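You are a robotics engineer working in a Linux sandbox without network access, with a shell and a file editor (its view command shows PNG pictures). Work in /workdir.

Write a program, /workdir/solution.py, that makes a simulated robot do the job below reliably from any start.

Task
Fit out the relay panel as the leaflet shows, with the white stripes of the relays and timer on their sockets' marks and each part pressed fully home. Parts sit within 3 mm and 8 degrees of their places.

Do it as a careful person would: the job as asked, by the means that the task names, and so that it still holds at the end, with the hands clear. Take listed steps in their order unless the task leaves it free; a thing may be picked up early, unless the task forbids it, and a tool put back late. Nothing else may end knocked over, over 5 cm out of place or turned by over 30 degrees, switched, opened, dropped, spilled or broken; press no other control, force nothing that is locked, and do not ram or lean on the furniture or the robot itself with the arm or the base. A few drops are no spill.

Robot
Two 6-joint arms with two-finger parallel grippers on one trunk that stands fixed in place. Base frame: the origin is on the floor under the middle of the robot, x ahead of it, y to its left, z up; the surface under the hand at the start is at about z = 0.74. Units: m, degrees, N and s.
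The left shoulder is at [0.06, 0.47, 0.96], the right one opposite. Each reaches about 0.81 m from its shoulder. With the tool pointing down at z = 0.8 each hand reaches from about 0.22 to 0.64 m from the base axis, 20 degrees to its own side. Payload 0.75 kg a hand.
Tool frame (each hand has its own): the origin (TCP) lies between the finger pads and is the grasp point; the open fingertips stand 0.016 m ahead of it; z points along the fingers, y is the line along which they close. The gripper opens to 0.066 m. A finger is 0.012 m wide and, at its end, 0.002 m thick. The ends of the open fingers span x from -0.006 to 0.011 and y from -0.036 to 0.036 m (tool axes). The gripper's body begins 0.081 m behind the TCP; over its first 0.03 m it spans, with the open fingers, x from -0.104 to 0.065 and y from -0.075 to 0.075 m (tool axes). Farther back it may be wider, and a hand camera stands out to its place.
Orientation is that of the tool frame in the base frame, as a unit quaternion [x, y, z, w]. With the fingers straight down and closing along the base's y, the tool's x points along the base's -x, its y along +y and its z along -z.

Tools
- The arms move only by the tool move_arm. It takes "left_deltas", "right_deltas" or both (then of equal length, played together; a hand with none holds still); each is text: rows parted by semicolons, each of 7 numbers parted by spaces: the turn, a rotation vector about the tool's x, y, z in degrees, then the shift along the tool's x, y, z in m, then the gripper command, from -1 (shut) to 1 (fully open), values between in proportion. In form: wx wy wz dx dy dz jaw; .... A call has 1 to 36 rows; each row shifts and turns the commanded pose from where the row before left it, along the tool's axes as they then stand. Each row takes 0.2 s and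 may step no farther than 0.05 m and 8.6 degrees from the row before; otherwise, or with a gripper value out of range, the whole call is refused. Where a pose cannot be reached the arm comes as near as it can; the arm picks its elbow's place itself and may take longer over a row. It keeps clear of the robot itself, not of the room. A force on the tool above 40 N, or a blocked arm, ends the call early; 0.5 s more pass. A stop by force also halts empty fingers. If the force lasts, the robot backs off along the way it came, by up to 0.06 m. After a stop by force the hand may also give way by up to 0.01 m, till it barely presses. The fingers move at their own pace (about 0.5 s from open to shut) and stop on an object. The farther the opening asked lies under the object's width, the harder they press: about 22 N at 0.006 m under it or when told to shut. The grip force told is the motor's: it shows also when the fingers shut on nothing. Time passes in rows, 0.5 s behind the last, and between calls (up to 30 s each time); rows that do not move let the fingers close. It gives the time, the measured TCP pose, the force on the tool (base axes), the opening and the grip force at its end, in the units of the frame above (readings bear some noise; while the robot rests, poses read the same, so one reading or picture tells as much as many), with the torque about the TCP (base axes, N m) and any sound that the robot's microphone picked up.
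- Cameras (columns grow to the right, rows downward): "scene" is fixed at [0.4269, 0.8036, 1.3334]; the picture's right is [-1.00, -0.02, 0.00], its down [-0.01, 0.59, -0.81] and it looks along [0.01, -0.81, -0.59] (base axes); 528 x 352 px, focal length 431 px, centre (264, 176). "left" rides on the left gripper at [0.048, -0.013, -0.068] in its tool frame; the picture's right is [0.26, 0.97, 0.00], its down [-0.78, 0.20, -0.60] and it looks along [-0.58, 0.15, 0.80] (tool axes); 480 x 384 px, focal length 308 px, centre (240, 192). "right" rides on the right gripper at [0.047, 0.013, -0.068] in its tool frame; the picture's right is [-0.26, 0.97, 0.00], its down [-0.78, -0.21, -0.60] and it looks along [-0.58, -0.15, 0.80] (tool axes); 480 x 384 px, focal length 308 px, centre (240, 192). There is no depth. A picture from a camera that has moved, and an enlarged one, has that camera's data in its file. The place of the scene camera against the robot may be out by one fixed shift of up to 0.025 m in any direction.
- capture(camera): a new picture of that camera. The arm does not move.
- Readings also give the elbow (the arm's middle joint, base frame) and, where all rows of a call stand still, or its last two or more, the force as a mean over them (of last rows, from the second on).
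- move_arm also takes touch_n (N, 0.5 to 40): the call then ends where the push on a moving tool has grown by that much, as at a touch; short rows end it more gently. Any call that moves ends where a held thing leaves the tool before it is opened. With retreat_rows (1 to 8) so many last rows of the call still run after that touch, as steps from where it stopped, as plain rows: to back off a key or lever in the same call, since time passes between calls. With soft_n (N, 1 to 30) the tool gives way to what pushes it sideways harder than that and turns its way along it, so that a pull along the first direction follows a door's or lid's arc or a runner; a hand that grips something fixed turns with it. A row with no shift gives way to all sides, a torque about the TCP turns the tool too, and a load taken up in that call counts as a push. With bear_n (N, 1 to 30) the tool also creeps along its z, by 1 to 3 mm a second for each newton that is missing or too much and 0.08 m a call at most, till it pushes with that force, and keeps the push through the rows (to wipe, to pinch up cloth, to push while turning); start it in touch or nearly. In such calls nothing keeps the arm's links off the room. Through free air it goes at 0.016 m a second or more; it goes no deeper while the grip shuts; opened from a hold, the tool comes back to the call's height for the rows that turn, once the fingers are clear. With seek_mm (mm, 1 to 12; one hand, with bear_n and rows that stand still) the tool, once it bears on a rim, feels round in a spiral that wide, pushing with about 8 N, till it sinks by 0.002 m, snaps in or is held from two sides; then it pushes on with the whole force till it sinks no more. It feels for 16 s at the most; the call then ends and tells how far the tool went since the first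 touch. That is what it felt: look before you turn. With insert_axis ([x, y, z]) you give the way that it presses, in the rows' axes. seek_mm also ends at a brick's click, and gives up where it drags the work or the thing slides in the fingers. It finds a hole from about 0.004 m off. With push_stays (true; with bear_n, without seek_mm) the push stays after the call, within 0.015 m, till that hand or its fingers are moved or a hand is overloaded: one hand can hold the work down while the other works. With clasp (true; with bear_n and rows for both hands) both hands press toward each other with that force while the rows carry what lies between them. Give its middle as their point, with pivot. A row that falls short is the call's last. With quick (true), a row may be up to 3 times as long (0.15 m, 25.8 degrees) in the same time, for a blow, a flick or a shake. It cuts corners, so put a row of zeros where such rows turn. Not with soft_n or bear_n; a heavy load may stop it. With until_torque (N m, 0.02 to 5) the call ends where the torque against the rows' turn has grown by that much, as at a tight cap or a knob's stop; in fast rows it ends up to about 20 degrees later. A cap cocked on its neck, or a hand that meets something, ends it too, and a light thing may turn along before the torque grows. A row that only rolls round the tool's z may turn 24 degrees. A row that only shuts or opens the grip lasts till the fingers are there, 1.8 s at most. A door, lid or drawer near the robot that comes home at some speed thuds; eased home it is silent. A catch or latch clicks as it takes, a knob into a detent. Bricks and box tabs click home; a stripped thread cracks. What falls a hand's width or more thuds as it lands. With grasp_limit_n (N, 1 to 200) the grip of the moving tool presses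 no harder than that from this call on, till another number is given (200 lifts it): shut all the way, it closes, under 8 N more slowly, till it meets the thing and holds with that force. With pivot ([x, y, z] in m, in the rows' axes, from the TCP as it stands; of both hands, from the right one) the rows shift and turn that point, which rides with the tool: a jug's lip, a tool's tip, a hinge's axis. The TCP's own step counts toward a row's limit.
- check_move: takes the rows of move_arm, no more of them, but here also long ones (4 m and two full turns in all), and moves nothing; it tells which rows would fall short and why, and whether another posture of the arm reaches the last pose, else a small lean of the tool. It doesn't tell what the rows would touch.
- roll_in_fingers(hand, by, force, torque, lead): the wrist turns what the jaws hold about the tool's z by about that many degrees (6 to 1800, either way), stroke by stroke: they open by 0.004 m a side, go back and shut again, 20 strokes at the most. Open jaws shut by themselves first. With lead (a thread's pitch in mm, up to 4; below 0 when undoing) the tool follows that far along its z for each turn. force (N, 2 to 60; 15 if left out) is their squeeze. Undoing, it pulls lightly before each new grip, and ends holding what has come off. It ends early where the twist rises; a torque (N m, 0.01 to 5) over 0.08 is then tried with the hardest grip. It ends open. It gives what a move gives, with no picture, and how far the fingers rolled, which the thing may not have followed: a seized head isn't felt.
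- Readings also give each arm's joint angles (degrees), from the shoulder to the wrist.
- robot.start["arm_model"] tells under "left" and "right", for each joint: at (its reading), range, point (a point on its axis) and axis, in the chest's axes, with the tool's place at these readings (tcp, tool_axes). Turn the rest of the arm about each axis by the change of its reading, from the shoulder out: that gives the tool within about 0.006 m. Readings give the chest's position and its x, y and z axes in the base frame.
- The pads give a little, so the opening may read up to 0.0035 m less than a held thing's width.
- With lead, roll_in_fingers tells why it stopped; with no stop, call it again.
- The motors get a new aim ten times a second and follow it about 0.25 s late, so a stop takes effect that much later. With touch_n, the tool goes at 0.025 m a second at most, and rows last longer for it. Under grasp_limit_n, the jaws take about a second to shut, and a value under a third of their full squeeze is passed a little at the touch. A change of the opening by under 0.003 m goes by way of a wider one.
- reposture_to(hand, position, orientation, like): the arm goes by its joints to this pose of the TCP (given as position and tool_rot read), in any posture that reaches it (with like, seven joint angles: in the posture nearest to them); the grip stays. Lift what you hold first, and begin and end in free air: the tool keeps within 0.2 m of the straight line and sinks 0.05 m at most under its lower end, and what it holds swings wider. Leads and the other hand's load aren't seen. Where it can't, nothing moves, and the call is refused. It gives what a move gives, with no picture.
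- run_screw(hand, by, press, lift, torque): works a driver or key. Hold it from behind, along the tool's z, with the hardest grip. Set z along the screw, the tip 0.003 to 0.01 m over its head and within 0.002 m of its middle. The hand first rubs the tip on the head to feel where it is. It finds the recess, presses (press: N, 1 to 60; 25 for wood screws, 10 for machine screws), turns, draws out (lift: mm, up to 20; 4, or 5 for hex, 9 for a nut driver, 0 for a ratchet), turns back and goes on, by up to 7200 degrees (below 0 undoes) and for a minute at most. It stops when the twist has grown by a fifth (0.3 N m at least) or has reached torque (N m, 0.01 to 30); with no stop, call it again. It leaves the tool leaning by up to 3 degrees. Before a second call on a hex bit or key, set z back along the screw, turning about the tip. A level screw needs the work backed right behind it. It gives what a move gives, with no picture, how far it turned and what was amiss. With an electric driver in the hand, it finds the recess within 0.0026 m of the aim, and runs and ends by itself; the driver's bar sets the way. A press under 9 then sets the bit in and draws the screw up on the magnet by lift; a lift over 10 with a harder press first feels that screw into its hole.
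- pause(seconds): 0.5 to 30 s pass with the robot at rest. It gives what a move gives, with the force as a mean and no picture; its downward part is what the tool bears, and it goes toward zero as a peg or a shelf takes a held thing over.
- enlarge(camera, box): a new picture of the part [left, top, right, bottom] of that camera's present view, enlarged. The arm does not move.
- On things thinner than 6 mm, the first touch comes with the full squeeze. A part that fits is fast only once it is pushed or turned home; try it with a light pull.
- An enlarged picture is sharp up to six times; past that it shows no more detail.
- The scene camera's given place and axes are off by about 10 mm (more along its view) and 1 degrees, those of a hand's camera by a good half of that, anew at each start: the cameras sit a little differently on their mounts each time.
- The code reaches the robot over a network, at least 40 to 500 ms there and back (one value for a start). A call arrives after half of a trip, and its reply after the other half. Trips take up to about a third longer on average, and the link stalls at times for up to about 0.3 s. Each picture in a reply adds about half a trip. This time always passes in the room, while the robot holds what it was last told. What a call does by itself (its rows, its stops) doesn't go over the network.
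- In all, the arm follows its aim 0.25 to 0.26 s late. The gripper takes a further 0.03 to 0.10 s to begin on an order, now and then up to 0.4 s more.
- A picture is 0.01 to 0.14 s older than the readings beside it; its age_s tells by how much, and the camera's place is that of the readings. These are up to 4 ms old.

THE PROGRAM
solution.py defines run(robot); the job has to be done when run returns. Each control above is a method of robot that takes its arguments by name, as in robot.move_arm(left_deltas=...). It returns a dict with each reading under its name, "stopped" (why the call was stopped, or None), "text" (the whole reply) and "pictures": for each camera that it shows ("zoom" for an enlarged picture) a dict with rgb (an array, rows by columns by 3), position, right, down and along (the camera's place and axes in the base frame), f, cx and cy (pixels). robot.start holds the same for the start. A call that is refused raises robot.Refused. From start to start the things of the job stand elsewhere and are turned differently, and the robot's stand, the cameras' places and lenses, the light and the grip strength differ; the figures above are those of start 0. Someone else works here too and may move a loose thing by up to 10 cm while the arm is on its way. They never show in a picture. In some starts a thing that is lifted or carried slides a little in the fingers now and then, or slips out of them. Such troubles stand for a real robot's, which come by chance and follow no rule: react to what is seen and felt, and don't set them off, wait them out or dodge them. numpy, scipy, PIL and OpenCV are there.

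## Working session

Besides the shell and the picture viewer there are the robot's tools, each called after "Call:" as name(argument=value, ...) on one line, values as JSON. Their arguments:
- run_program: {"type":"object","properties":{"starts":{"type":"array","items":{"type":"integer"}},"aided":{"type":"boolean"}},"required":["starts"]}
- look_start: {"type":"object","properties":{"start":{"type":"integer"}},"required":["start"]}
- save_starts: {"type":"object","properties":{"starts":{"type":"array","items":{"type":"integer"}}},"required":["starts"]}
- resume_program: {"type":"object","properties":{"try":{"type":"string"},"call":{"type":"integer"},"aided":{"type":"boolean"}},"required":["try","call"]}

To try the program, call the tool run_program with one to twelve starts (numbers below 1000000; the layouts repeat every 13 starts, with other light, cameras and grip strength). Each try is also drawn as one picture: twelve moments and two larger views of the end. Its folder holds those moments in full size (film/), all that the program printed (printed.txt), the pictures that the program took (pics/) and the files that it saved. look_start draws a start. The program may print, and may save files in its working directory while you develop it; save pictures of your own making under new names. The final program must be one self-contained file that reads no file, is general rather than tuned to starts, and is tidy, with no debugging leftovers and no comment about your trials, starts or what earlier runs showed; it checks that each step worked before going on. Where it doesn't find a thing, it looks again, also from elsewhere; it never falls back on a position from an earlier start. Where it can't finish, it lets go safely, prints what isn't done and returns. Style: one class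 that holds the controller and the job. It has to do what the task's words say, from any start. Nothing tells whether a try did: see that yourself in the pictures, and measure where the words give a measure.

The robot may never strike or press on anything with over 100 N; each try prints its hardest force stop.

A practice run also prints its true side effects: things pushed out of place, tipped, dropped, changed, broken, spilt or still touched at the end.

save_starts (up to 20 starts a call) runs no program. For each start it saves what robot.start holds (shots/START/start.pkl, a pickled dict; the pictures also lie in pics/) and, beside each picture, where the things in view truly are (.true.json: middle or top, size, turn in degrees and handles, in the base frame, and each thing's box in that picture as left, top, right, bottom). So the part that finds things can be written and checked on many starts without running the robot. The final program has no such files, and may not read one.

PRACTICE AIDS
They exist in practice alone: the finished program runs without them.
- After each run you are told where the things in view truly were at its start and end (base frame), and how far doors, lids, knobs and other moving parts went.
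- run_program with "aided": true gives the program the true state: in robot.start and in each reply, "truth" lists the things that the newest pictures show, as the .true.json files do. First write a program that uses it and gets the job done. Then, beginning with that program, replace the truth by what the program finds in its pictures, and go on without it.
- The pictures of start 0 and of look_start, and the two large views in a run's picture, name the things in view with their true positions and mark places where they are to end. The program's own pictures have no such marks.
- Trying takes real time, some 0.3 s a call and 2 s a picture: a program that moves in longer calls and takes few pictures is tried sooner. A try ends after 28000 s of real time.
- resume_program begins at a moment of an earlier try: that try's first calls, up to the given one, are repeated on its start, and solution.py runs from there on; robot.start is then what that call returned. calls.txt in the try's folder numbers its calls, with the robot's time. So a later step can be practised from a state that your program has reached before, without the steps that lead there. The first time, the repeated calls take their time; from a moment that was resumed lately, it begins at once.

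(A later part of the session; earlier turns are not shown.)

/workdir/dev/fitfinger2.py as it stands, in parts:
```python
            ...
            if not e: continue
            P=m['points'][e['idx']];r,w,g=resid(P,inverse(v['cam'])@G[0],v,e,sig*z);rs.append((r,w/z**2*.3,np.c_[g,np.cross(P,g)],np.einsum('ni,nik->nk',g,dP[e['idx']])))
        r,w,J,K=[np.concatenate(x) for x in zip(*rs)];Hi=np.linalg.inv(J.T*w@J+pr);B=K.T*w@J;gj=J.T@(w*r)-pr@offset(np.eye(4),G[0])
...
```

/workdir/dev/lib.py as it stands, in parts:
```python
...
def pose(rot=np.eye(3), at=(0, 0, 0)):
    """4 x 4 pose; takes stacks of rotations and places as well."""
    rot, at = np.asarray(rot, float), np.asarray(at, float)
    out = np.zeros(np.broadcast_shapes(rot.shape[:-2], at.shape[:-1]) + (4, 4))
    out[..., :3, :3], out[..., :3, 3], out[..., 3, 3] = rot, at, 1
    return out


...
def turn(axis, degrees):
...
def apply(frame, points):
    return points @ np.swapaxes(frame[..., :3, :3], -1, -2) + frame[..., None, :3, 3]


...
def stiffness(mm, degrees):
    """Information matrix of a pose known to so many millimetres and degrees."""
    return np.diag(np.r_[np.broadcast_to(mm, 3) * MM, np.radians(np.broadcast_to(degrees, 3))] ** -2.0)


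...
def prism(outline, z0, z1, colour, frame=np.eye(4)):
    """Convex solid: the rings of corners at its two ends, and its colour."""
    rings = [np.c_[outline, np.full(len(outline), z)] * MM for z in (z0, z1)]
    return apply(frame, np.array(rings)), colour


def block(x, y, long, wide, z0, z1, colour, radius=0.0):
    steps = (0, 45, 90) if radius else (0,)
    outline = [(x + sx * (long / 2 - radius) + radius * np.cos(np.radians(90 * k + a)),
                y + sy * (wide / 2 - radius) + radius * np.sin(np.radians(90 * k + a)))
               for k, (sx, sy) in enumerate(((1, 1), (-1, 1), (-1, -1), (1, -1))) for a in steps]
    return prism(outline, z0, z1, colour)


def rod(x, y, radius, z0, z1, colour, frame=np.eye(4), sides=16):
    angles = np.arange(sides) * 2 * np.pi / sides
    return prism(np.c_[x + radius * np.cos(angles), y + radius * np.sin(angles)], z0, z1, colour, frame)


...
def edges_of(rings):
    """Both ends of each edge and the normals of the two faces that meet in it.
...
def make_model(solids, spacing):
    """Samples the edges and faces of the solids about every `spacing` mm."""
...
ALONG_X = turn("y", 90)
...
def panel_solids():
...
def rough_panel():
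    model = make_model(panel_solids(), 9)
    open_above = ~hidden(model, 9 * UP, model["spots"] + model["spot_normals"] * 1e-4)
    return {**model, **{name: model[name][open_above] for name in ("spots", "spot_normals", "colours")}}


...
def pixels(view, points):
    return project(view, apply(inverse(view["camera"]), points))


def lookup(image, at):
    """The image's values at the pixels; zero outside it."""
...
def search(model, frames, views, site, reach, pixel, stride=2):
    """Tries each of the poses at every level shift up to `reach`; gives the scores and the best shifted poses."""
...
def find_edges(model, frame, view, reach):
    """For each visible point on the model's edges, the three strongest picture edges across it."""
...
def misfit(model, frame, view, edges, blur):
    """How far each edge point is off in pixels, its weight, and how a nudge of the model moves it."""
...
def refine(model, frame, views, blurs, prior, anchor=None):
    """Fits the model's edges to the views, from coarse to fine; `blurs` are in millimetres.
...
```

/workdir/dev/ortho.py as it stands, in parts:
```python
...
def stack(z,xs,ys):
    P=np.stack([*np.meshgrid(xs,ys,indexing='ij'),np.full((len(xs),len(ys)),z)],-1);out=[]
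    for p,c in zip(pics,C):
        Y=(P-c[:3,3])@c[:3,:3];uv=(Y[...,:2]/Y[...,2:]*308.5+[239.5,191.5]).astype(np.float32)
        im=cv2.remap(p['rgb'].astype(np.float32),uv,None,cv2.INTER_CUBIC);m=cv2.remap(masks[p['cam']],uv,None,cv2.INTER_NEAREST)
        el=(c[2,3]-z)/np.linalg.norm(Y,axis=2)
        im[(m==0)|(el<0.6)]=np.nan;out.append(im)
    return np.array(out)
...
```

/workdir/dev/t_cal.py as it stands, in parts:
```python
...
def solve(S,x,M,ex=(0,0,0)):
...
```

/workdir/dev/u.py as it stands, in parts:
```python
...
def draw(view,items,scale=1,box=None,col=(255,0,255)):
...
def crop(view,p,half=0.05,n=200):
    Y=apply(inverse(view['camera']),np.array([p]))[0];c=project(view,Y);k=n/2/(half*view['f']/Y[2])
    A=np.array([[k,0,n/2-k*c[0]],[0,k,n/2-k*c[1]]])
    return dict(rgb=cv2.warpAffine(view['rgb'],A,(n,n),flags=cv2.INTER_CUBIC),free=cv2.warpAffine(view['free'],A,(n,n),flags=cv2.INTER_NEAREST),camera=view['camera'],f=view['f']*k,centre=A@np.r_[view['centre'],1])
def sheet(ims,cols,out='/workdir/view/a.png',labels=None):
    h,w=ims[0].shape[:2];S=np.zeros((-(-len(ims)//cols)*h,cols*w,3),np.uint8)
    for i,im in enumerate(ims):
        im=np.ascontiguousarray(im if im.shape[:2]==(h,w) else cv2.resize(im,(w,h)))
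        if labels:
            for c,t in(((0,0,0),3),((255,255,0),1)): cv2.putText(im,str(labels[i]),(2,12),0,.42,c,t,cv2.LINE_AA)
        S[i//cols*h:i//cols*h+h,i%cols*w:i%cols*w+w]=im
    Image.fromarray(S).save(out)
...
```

Call:
run_program(starts=[39], aided=true)

```text
start 39: the program ran to its end; ended at 309 s after 117 calls; force stops 0; side effects: none; picture: runs/013_start39/film.png
truly, at the start (base frame, m): blue topped relay middle [0.428, 0.023, 0.772], turned 10.0 degrees; orange relay middle [0.369, 0.105, 0.772], turned 87.0 degrees; blue topped relay middle [0.312, 0.234, 0.772], turned 125.0 degrees; grey timer middle [0.49, 0.203, 0.766], turned 158.0 degrees; green fuse middle [0.485, -0.093, 0.747], turned -71.0 degrees; green fuse middle [0.72, -0.181, 0.747], turned -171.0 degrees; red fuse middle [0.615, -0.135, 0.747], turned 81.0 degrees; clear fuse cover middle [0.542, -0.196, 0.758], turned 25.0 degrees; clear fuse cover middle [0.573, -0.296, 0.758], turned -160.0 degrees; clear fuse cover middle [0.278, -0.045, 0.758], turned -16.0 degrees; red link plug middle [0.292, 0.152, 0.759], turned 100.0 degrees; yellow link plug middle [0.412, -0.033, 0.759], turned 93.0 degrees; blue link plug middle [0.614, 0.399, 0.759], turned -160.0 degrees; black link plug middle [0.674, 0.131, 0.759], turned -94.0 degrees; new blue coil middle [0.485, -0.36, 0.753], turned -82.0 degrees
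truly, at the end (base frame, m): blue topped relay middle [0.428, 0.023, 0.772], turned 10.0 degrees; orange relay middle [0.369, 0.105, 0.772], turned 87.0 degrees; blue topped relay middle [0.312, 0.234, 0.772], turned 125.0 degrees; grey timer middle [0.49, 0.203, 0.766], turned 158.0 degrees; green fuse middle [0.72, -0.181, 0.747], turned -171.0 degrees; red fuse middle [0.615, -0.135, 0.747], turned 81.0 degrees; clear fuse cover middle [0.542, -0.196, 0.758], turned 25.0 degrees; clear fuse cover middle [0.573, -0.296, 0.758], turned -160.0 degrees; clear fuse cover middle [0.278, -0.045, 0.758], turned -16.0 degrees; red link plug middle [0.292, 0.152, 0.759], turned 100.0 degrees; yellow link plug middle [0.412, -0.033, 0.759], turned 93.0 degrees; blue link plug middle [0.614, 0.399, 0.759], turned -160.0 degrees; black link plug middle [0.674, 0.131, 0.759], turned -94.0 degrees; grey arc cover middle [0.5, -0.52, 0.83], turned -90.0 degrees; leaflet middle [0.838, 0.109, 0.873], turned -95.0 degrees; red armature middle [0.5, -0.52, 0.812], turned -90.0 degrees
```

```bash
cd /workdir; cat runs/013_start39/log.txt
```

```text
10 [-45.    49.73  47.06   5.18  56.68 -20.34]
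28 E [-2.88 -0.25 -7.79 -0.16  0.95  0.01] [0.88 0.39 1.29 0.16 0.16 0.13] [0.02 0.16 0.4  0.18 0.21 0.21]
47 A [-2.79 -0.06 -7.37 -0.19  0.86  0.19] [0.43 0.63 0.86 0.14 0.11 0.11] [0.07 0.06 0.2  0.18 0.22 0.14]
65 B [-3.28 -0.21 -6.39 -0.09  0.64  0.21] [0.41 0.51 0.47 0.06 0.05 0.05] [0.05 0.12 0.19 0.07 0.12 0.1 ]
93 C [-3.32 -0.21 -6.57 -0.11  0.71  0.22] [0.32 0.36 0.95 0.05 0.09 0.07] [0.03 0.08 0.15 0.05 0.12 0.09]
117 D [-3.95  1.72 -8.06 -0.21  0.99  0.11] [0.69 0.81 1.54 0.19 0.18 0.13] [0.1  0.22 0.36 0.23 0.23 0.3 ]
134 F [-4.07  2.11 -5.94 -0.11  0.87 -0.04] [0.57 0.35 1.17 0.06 0.07 0.09] [0.04 0.16 0.37 0.09 0.3  0.14]
157 G [-3.91  1.01 -5.55 -0.28  0.75  0.02] [0.44 0.45 0.59 0.02 0.05 0.04] [0.05 0.15 0.25 0.02 0.17 0.08]
162 [-44.    31.8   78.37  15.92  58.77  78.05]
180 E [-3.78  2.24 -2.92  0.77 -0.15  0.17] [0.5  0.57 0.73 0.15 0.14 0.16] [0.04 0.17 0.23 0.16 0.18 0.18]
199 A [-2.88  2.64 -2.74  0.76 -0.11  0.  ] [0.56 0.92 0.22 0.13 0.18 0.06] [0.06 0.1  0.16 0.22 0.15 0.13]
217 B [-2.86  1.46 -3.07  0.84 -0.28  0.21] [0.46 0.39 0.71 0.03 0.02 0.05] [0.05 0.11 0.19 0.02 0.16 0.04]
245 C [-3.17  2.37 -4.68  0.87 -0.28  0.14] [0.66 0.27 0.68 0.07 0.05 0.04] [0.03 0.12 0.18 0.06 0.08 0.07]
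269 D [-3.95  3.85 -6.73  0.79 -0.11  0.22] [0.84 0.38 1.07 0.27 0.1  0.13] [0.06 0.16 0.27 0.09 0.29 0.15]
285 F [-5.31  3.78 -5.86  0.83 -0.17  0.14] [0.79 0.58 0.4  0.14 0.07 0.17] [0.06 0.19 0.32 0.09 0.25 0.16]
309 G [-4.3   3.13 -6.07  0.93 -0.04  0.24] [0.46 0.62 0.71 0.03 0.06 0.06] [0.07 0.07 0.16 0.06 0.15 0.09]
```

View /workdir/view/a.png

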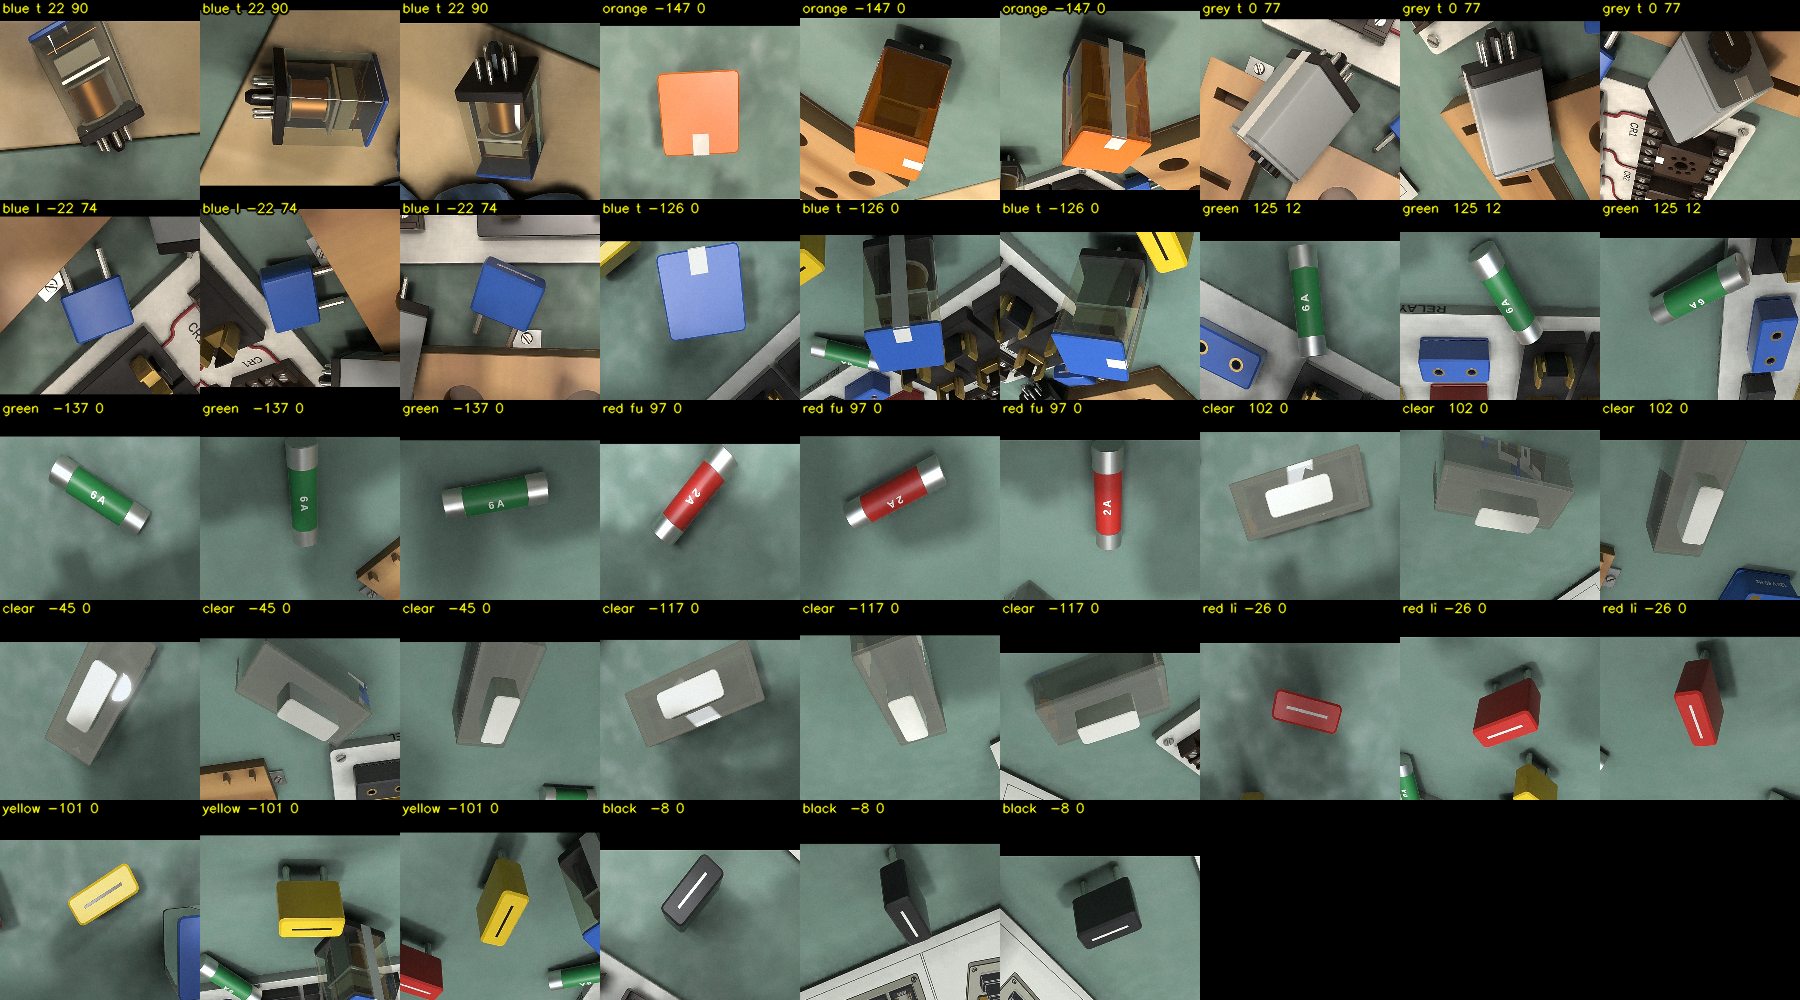

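```bash
cd /workdir
cd dev; cat > fitparts.py <<'E'
from u import *
def relay(p,timer=False,col='blue'):
    globals().update(p)
    S=[block(0,0,bw,bw,0,bz,'black',2),block(0,0,cw,cw,bz,cz,'grey' if timer else 'clear',1.5),block(0,0,tw,tw,cz,tz,'grey' if timer else col,1.5),
       block(-mx,0,ml,mw,tz,tz+.2,'white'),prism(np.array([(sa,-mw/2),(sb,-mw/2),(sb,mw/2),(sa,mw/2)]),sx,sx+.2,'white',turn('y',-90)),rod(0,0,sr,-sl,0,'black',sides=8)]
    S+=[rod(pr*np.cos(a),pr*np.sin(a),pd,-pl,0,'steel',sides=6) for a in np.radians(np.arange(8)*45+22.5)]
    if timer: S.append(rod(dx,0,dr,tz,dz,'black'))
    return S
RP=dict(bw=32.6,bz=5,cw=32,cz=50,tw=32,tz=52,mx=12,ml=9,mw=7,sa=1,sb=52,sx=16.3,sr=3.8,sl=12.5,pr=8.7,pd=1.2,pl=11)
def fuse(p,col='green'):
    globals().update(p);return [rod(0,0,r,-a,a,col,ALONG_X),rod(0,0,cr,a,b,'steel',ALONG_X),rod(0,0,cr,-b,-a,'steel',ALONG_X)]
def cover(p):
    globals().update(p);return [block(0,0,l,w,0,h,'grey'),block(0,0,hl,hw,h,hz,'grey',2.5)]
def plug(p,col='red'):
    globals().update(p);return [block(0,0,w,l,0,h,col,2.5),block(0,0,lw,ll,h,h+.1,'white')]+[rod(0,s*py,pr,-pl,0,'steel',sides=8) for s in(-1,1)]
def fit_params(fn,par,groups,blurs):
    model=make_model(fn(par),1);keys=list(par)
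    def pts(p):
        E=np.concatenate([edges_of(r) for r,_ in fn(p)])[model['index']];return E[:,1]+(E[:,0]-E[:,1])*model['share'][:,None]
    dP=np.stack([(pts({**par,k:par[k]+0.01})-model['points'])/0.01 for k in keys],-1);A=np.eye(len(keys))*30;bb=np.zeros(len(keys));st=[]
    for G in groups:
        G[0],_,sup=refine(model,G[0],G[1],blurs,stiffness(10,10));st.append(sup)
        for v in G[1]:
            T,_,_=refine(model,G[0],[v],(.3,),stiffness(.15,.1));e=find_edges(model,T,v,3)
            if not e: continue
            rr,ww,J=misfit(model,T,v,e,1.1);K=np.einsum('ni,nik->nk',J[:,:3],dP[e['index']]);B=K.T*ww@J
            A+=K.T*ww@K-B@np.linalg.solve(J.T*ww@J+stiffness(.15,.1),B.T);bb+=K.T@(ww*rr)
    for k,x in zip(keys,np.linalg.solve(A,bb).clip(-.3,.3)): par[k]=round(float(par[k]+1.7*x),2)
    return np.array(st)
K={'relay':(relay,dict(RP)),'timer':(lambda p,col=0:relay(p,True),dict(RP,dx=4,dr=9,dz=56)),'cover':(lambda p,col=0:cover(p),dict(l=64,w=28,h=24,hl=28,hw=12,hz=35.5)),
   'fuse':(fuse,dict(r=7,a=15.5,cr=7.15,b=25.5)),'plug':(plug,dict(w=13,l=31,h=24,lw=2,ll=18,py=9.5,pr=2,pl=15))}
G0={}
for f in glob.glob('../runs/012*/data.pkl'):
    for v in pickle.load(open(f,'rb'))['views']:
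        if isinstance(v['tag'],tuple): G0.setdefault((f,v['tag']),[]).append(v)
ims=[]
for name,(fn,par) in K.items():
    groups=[]
    for (f,tag),vs in G0.items():
        if name not in tag[0] or (name=='fuse' and 'cover' in tag[0]): continue
        m=make_model(fn(par,col=tag[0].split()[0]),3);mid=(m['corners'].min(0)+m['corners'].max(0))/2;site=np.array(tag[1])
        if name=='fuse': R=turn('y',np.array([0,12]))
        elif tag[3]<10: R=np.eye(4)[None]
        else: R=turn('y',tag[3])@turn('z',np.arange(0,360,15))
        R=(turn('z',np.arange(0,360,10))[:,None]@R).reshape(-1,4,4)
        sc,fr=search(m,pose(at=site)@R@pose(at=-mid),vs,site,.012,.0015)
        groups.append([fr[sc.argmax()],vs])
    for it in range(9): st=fit_params(fn,par,groups,(2,1,.5) if it<2 else (.4,))
    print(name,par,st,np.array([apply(g[0],make_model(fn(par),9)['corners'])[:,2].min()-.74 for g in groups])*1e3)
    m=make_model(fn(par),1.2);groups.sort(key=lambda g:g[0][2,2])
    for g in (groups[0],groups[1],groups[-1]): ims+=[draw(crop(v,apply(g[0],mid[None])[0],.042,290),[(m,g[0])]) for v in g[1][1:3]]
sheet(ims,6)
E
time python3 fitparts.py
```

```text
relay {'bw': 32.85, 'bz': 4.89, 'cw': 32.67, 'cz': 49.34, 'tw': 32.98, 'tz': 50.54, 'mx': 12.07, 'ml': 9.49, 'mw': 7.18, 'sa': 0.17, 'sb': 50.57, 'sx': 16.62, 'sr': 3.87, 'sl': 12.71, 'pr': 8.54, 'pd': 1.47, 'pl': 10.67} [0.72 0.8  0.79 0.78 0.78 0.79 0.76 0.66 0.74] [-0.13 -0.11  0.44 -0.36  0.22  0.77 -2.23 -2.99 -1.55]
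timer {'bw': 32.8, 'bz': 5.45, 'cw': 32.75, 'cz': 49.07, 'tw': 32.52, 'tz': 51.05, 'mx': 12.33, 'ml': 9.22, 'mw': 7.12, 'sa': 0.44, 'sb': 51.08, 'sx': 16.69, 'sr': 3.7, 'sl': 12.26, 'pr': 8.07, 'pd': 1.5, 'pl': 10.82, 'dx': 3.77, 'dr': 9.18, 'dz': 54.96} [0.74 0.8  0.78] [-0.05  0.24 -1.09]
cover {'l': 63.97, 'w': 27.85, 'h': 23.18, 'hl': 30.07, 'hw': 12.03, 'hz': 35.25} [0.7  0.69 0.71 0.63 0.66 0.7  0.6  0.57 0.6 ] [-2.76 -3.48 -2.26 -3.28 -2.45 -2.25 -1.49 -1.6  -1.61]
fuse {'r': 6.85, 'a': 15.67, 'cr': 7.18, 'b': 25.28} [0.73 0.78 0.75 0.69 0.77 0.64 0.63 0.68] [-3.07 -3.25 -1.96 -1.76 -0.35 -1.57 -0.86 -0.46]
plug {'w': 13.08, 'l': 31.02, 'h': 22.03, 'lw': 0.94, 'll': 18.92, 'py': 9.58, 'pr': 1.85, 'pl': 14.67} [0.8  0.77 0.77 0.79 0.75 0.77 0.77 0.77 0.77 0.78 0.71] [ 0.61  0.92  0.15 -0.87 -1.94  1.21  1.12 -0.52 -2.22 -1.32 -0.57]
real	0m16.232s
user	0m15.927s
sys	0m0.340s
```

View /workdir/view/a.png

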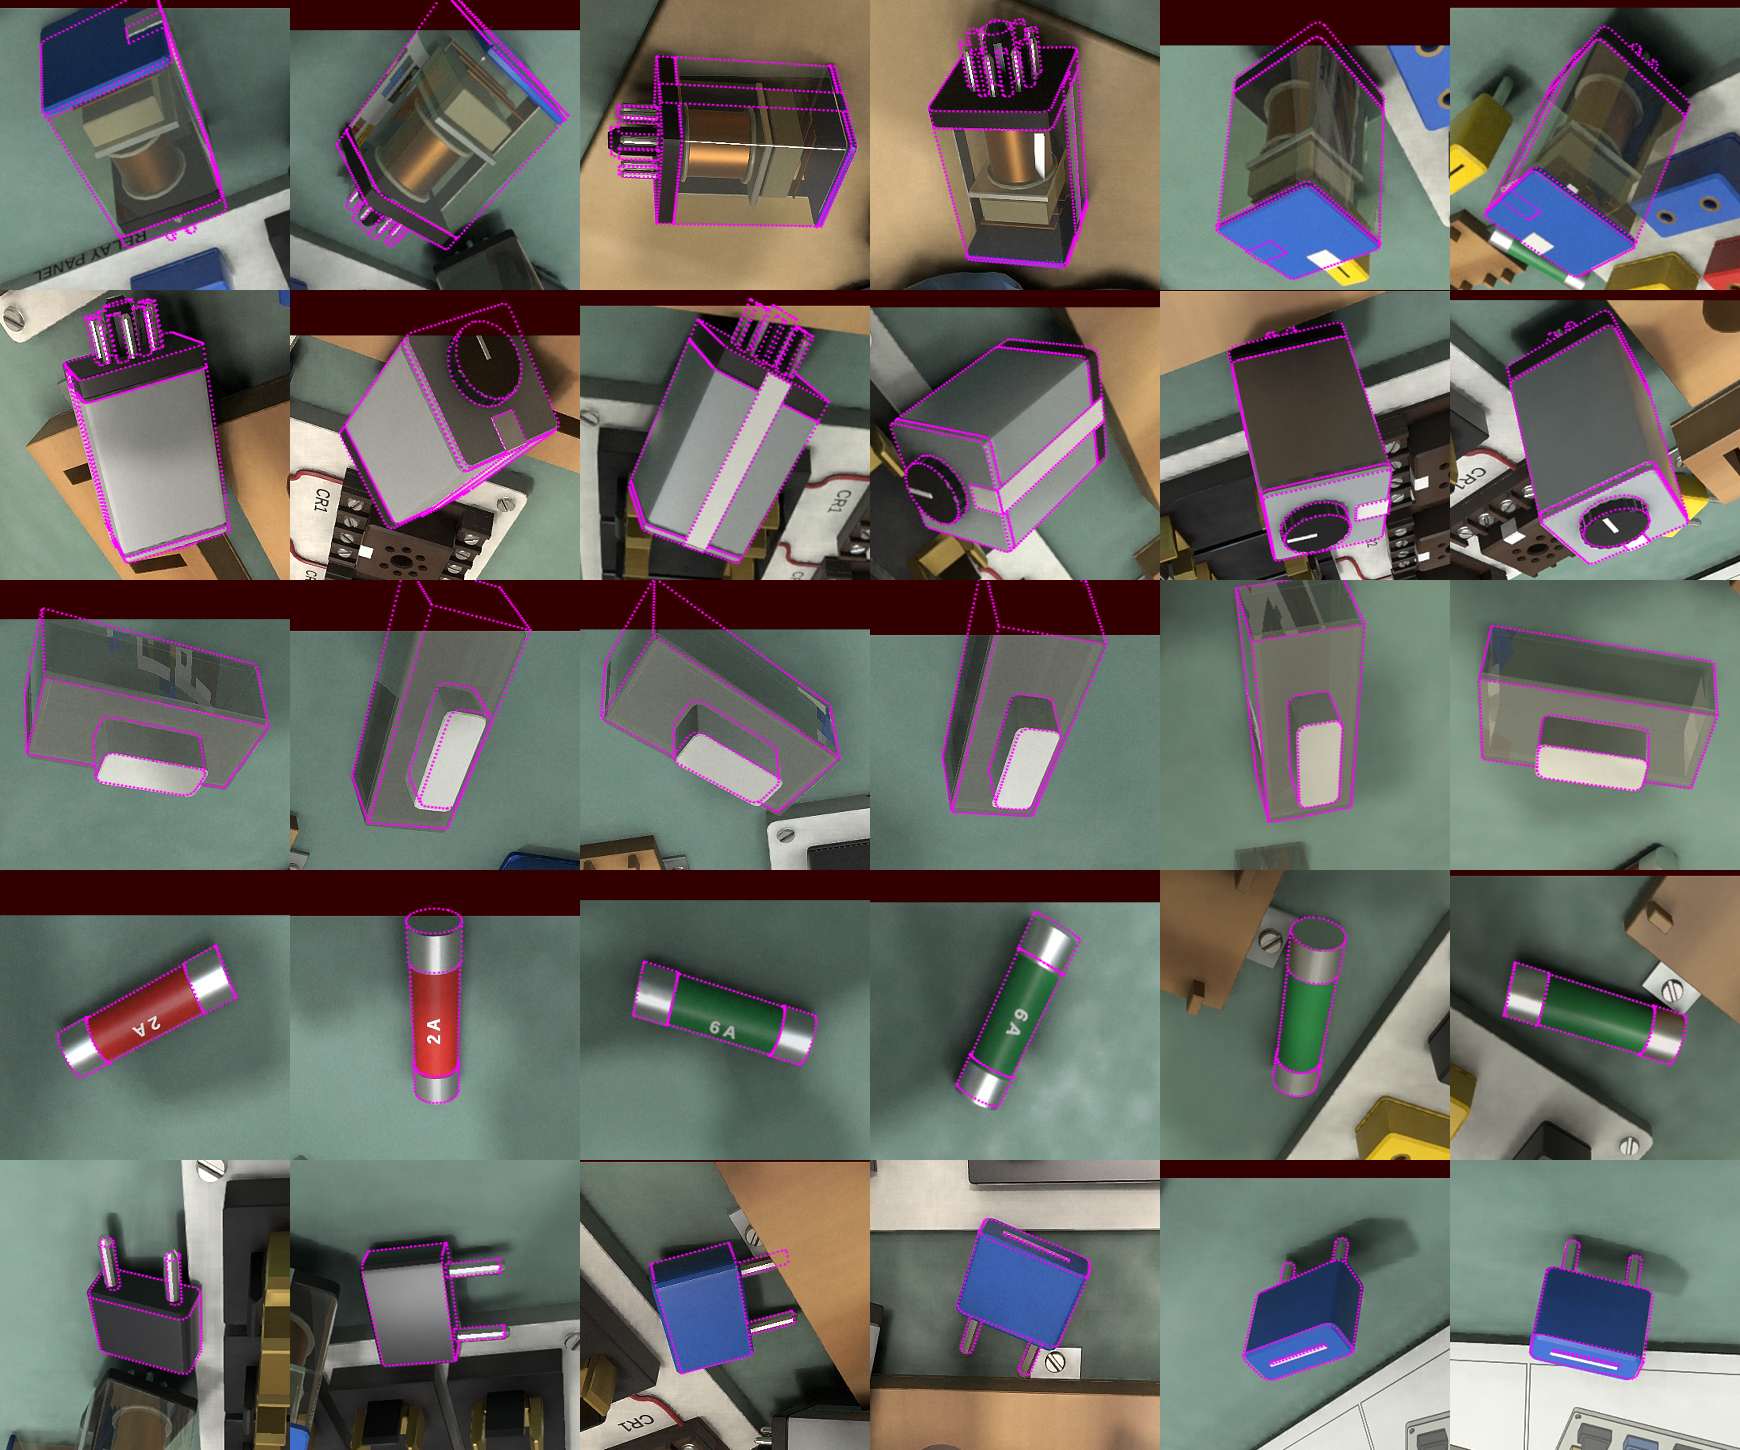

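```bash
cd /workdir/dev; cat > fitstation.py <<'E'
s=open('fitparts.py').read();exec(s[:s.index("K={'relay'")].replace("make_model(fn(par),1)","make_model(fn(par),2)").replace("stiffness(.15,.1)","stiffness(1,.3)"))
def st(p):
    globals().update(p);S=panel_solids();S[0]=block(0,0,PL,PW,p0,pz,'white',3)
    S+=[block(ax,ay,al,aw,g,az,'wood'),block(bx,by,bl,bw,g,bz,'wood'),block(cx,cy,cl,cw,g2,cz,'wood')]
    S+=[rod(ax+i*hp,ay+j*hp,hr,az,az+.1,'clear') for i in(-1,1) for j in(-1,1)]+[block(bx,by+sp*(k-1.5),sl,sw,bz,bz+.1,'black') for k in range(4)]
    return S+[block(cx+i*px,cy+j*pp+k*ps,pl,pw,cz,pt,'wood') for i in(-1,1) for j in(-1,0,1) for k in(-1,1)]
par=dict(PL=176.4,PW=262.4,p0=-1,pz=6,ax=-28,ay=235,al=124,aw=124,g=-1.5,g2=-1.5,az=19,bx=79,by=240,bl=45,bw=163,bz=20,cx=-60,cy=-240,cl=45,cw=128,cz=6,hp=33,hr=11.3,sp=43.6,sl=25,sw=5,px=18,pp=46,ps=9,pl=5,pw=3,pt=11)
groups=[]
for f in glob.glob('../runs/012*/data.pkl'):
    D=pickle.load(open(f,'rb'));groups+=[[D['panel'],[v]] for v in D['views'] if lookup(v['free'],pixels(v,apply(D['panel'],rough_panel()['spots']))).mean()>.15]
for it in range(8): s_=fit_params(st,par,groups,(2,1,.5) if it<1 else (.5,))
print(len(groups),par,s_.mean())
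m=make_model(st(par),1.5);Z=[g for g in groups if g[1][0]['f']>400]
sheet([draw(g[1][0],[(m,g[0])],1.1) for g in Z[:2]+Z[-2:]+groups[4:6]],3)
E
time python3 fitstation.py
```

```text
108 {'PL': 175.91, 'PW': 261.96, 'p0': -1.59, 'pz': 5.49, 'ax': -28.01, 'ay': 235.15, 'al': 123.86, 'aw': 124.12, 'g': -1.37, 'g2': -0.97, 'az': 15.77, 'bx': 80.0, 'by': 240.17, 'bl': 43.87, 'bw': 164.14, 'bz': 15.92, 'cx': -60.01, 'cy': -240.12, 'cl': 43.94, 'cw': 127.96, 'cz': 5.1, 'hp': 33.02, 'hr': 11.81, 'sp': 44.09, 'sl': 25.69, 'sw': 5.57, 'px': 18.16, 'pp': 46.14, 'ps': 9.11, 'pl': 6.86, 'pw': 0.1, 'pt': 10.88} 0.7283552406964273
real	0m37.357s
user	0m37.244s
sys	0m0.172s
```

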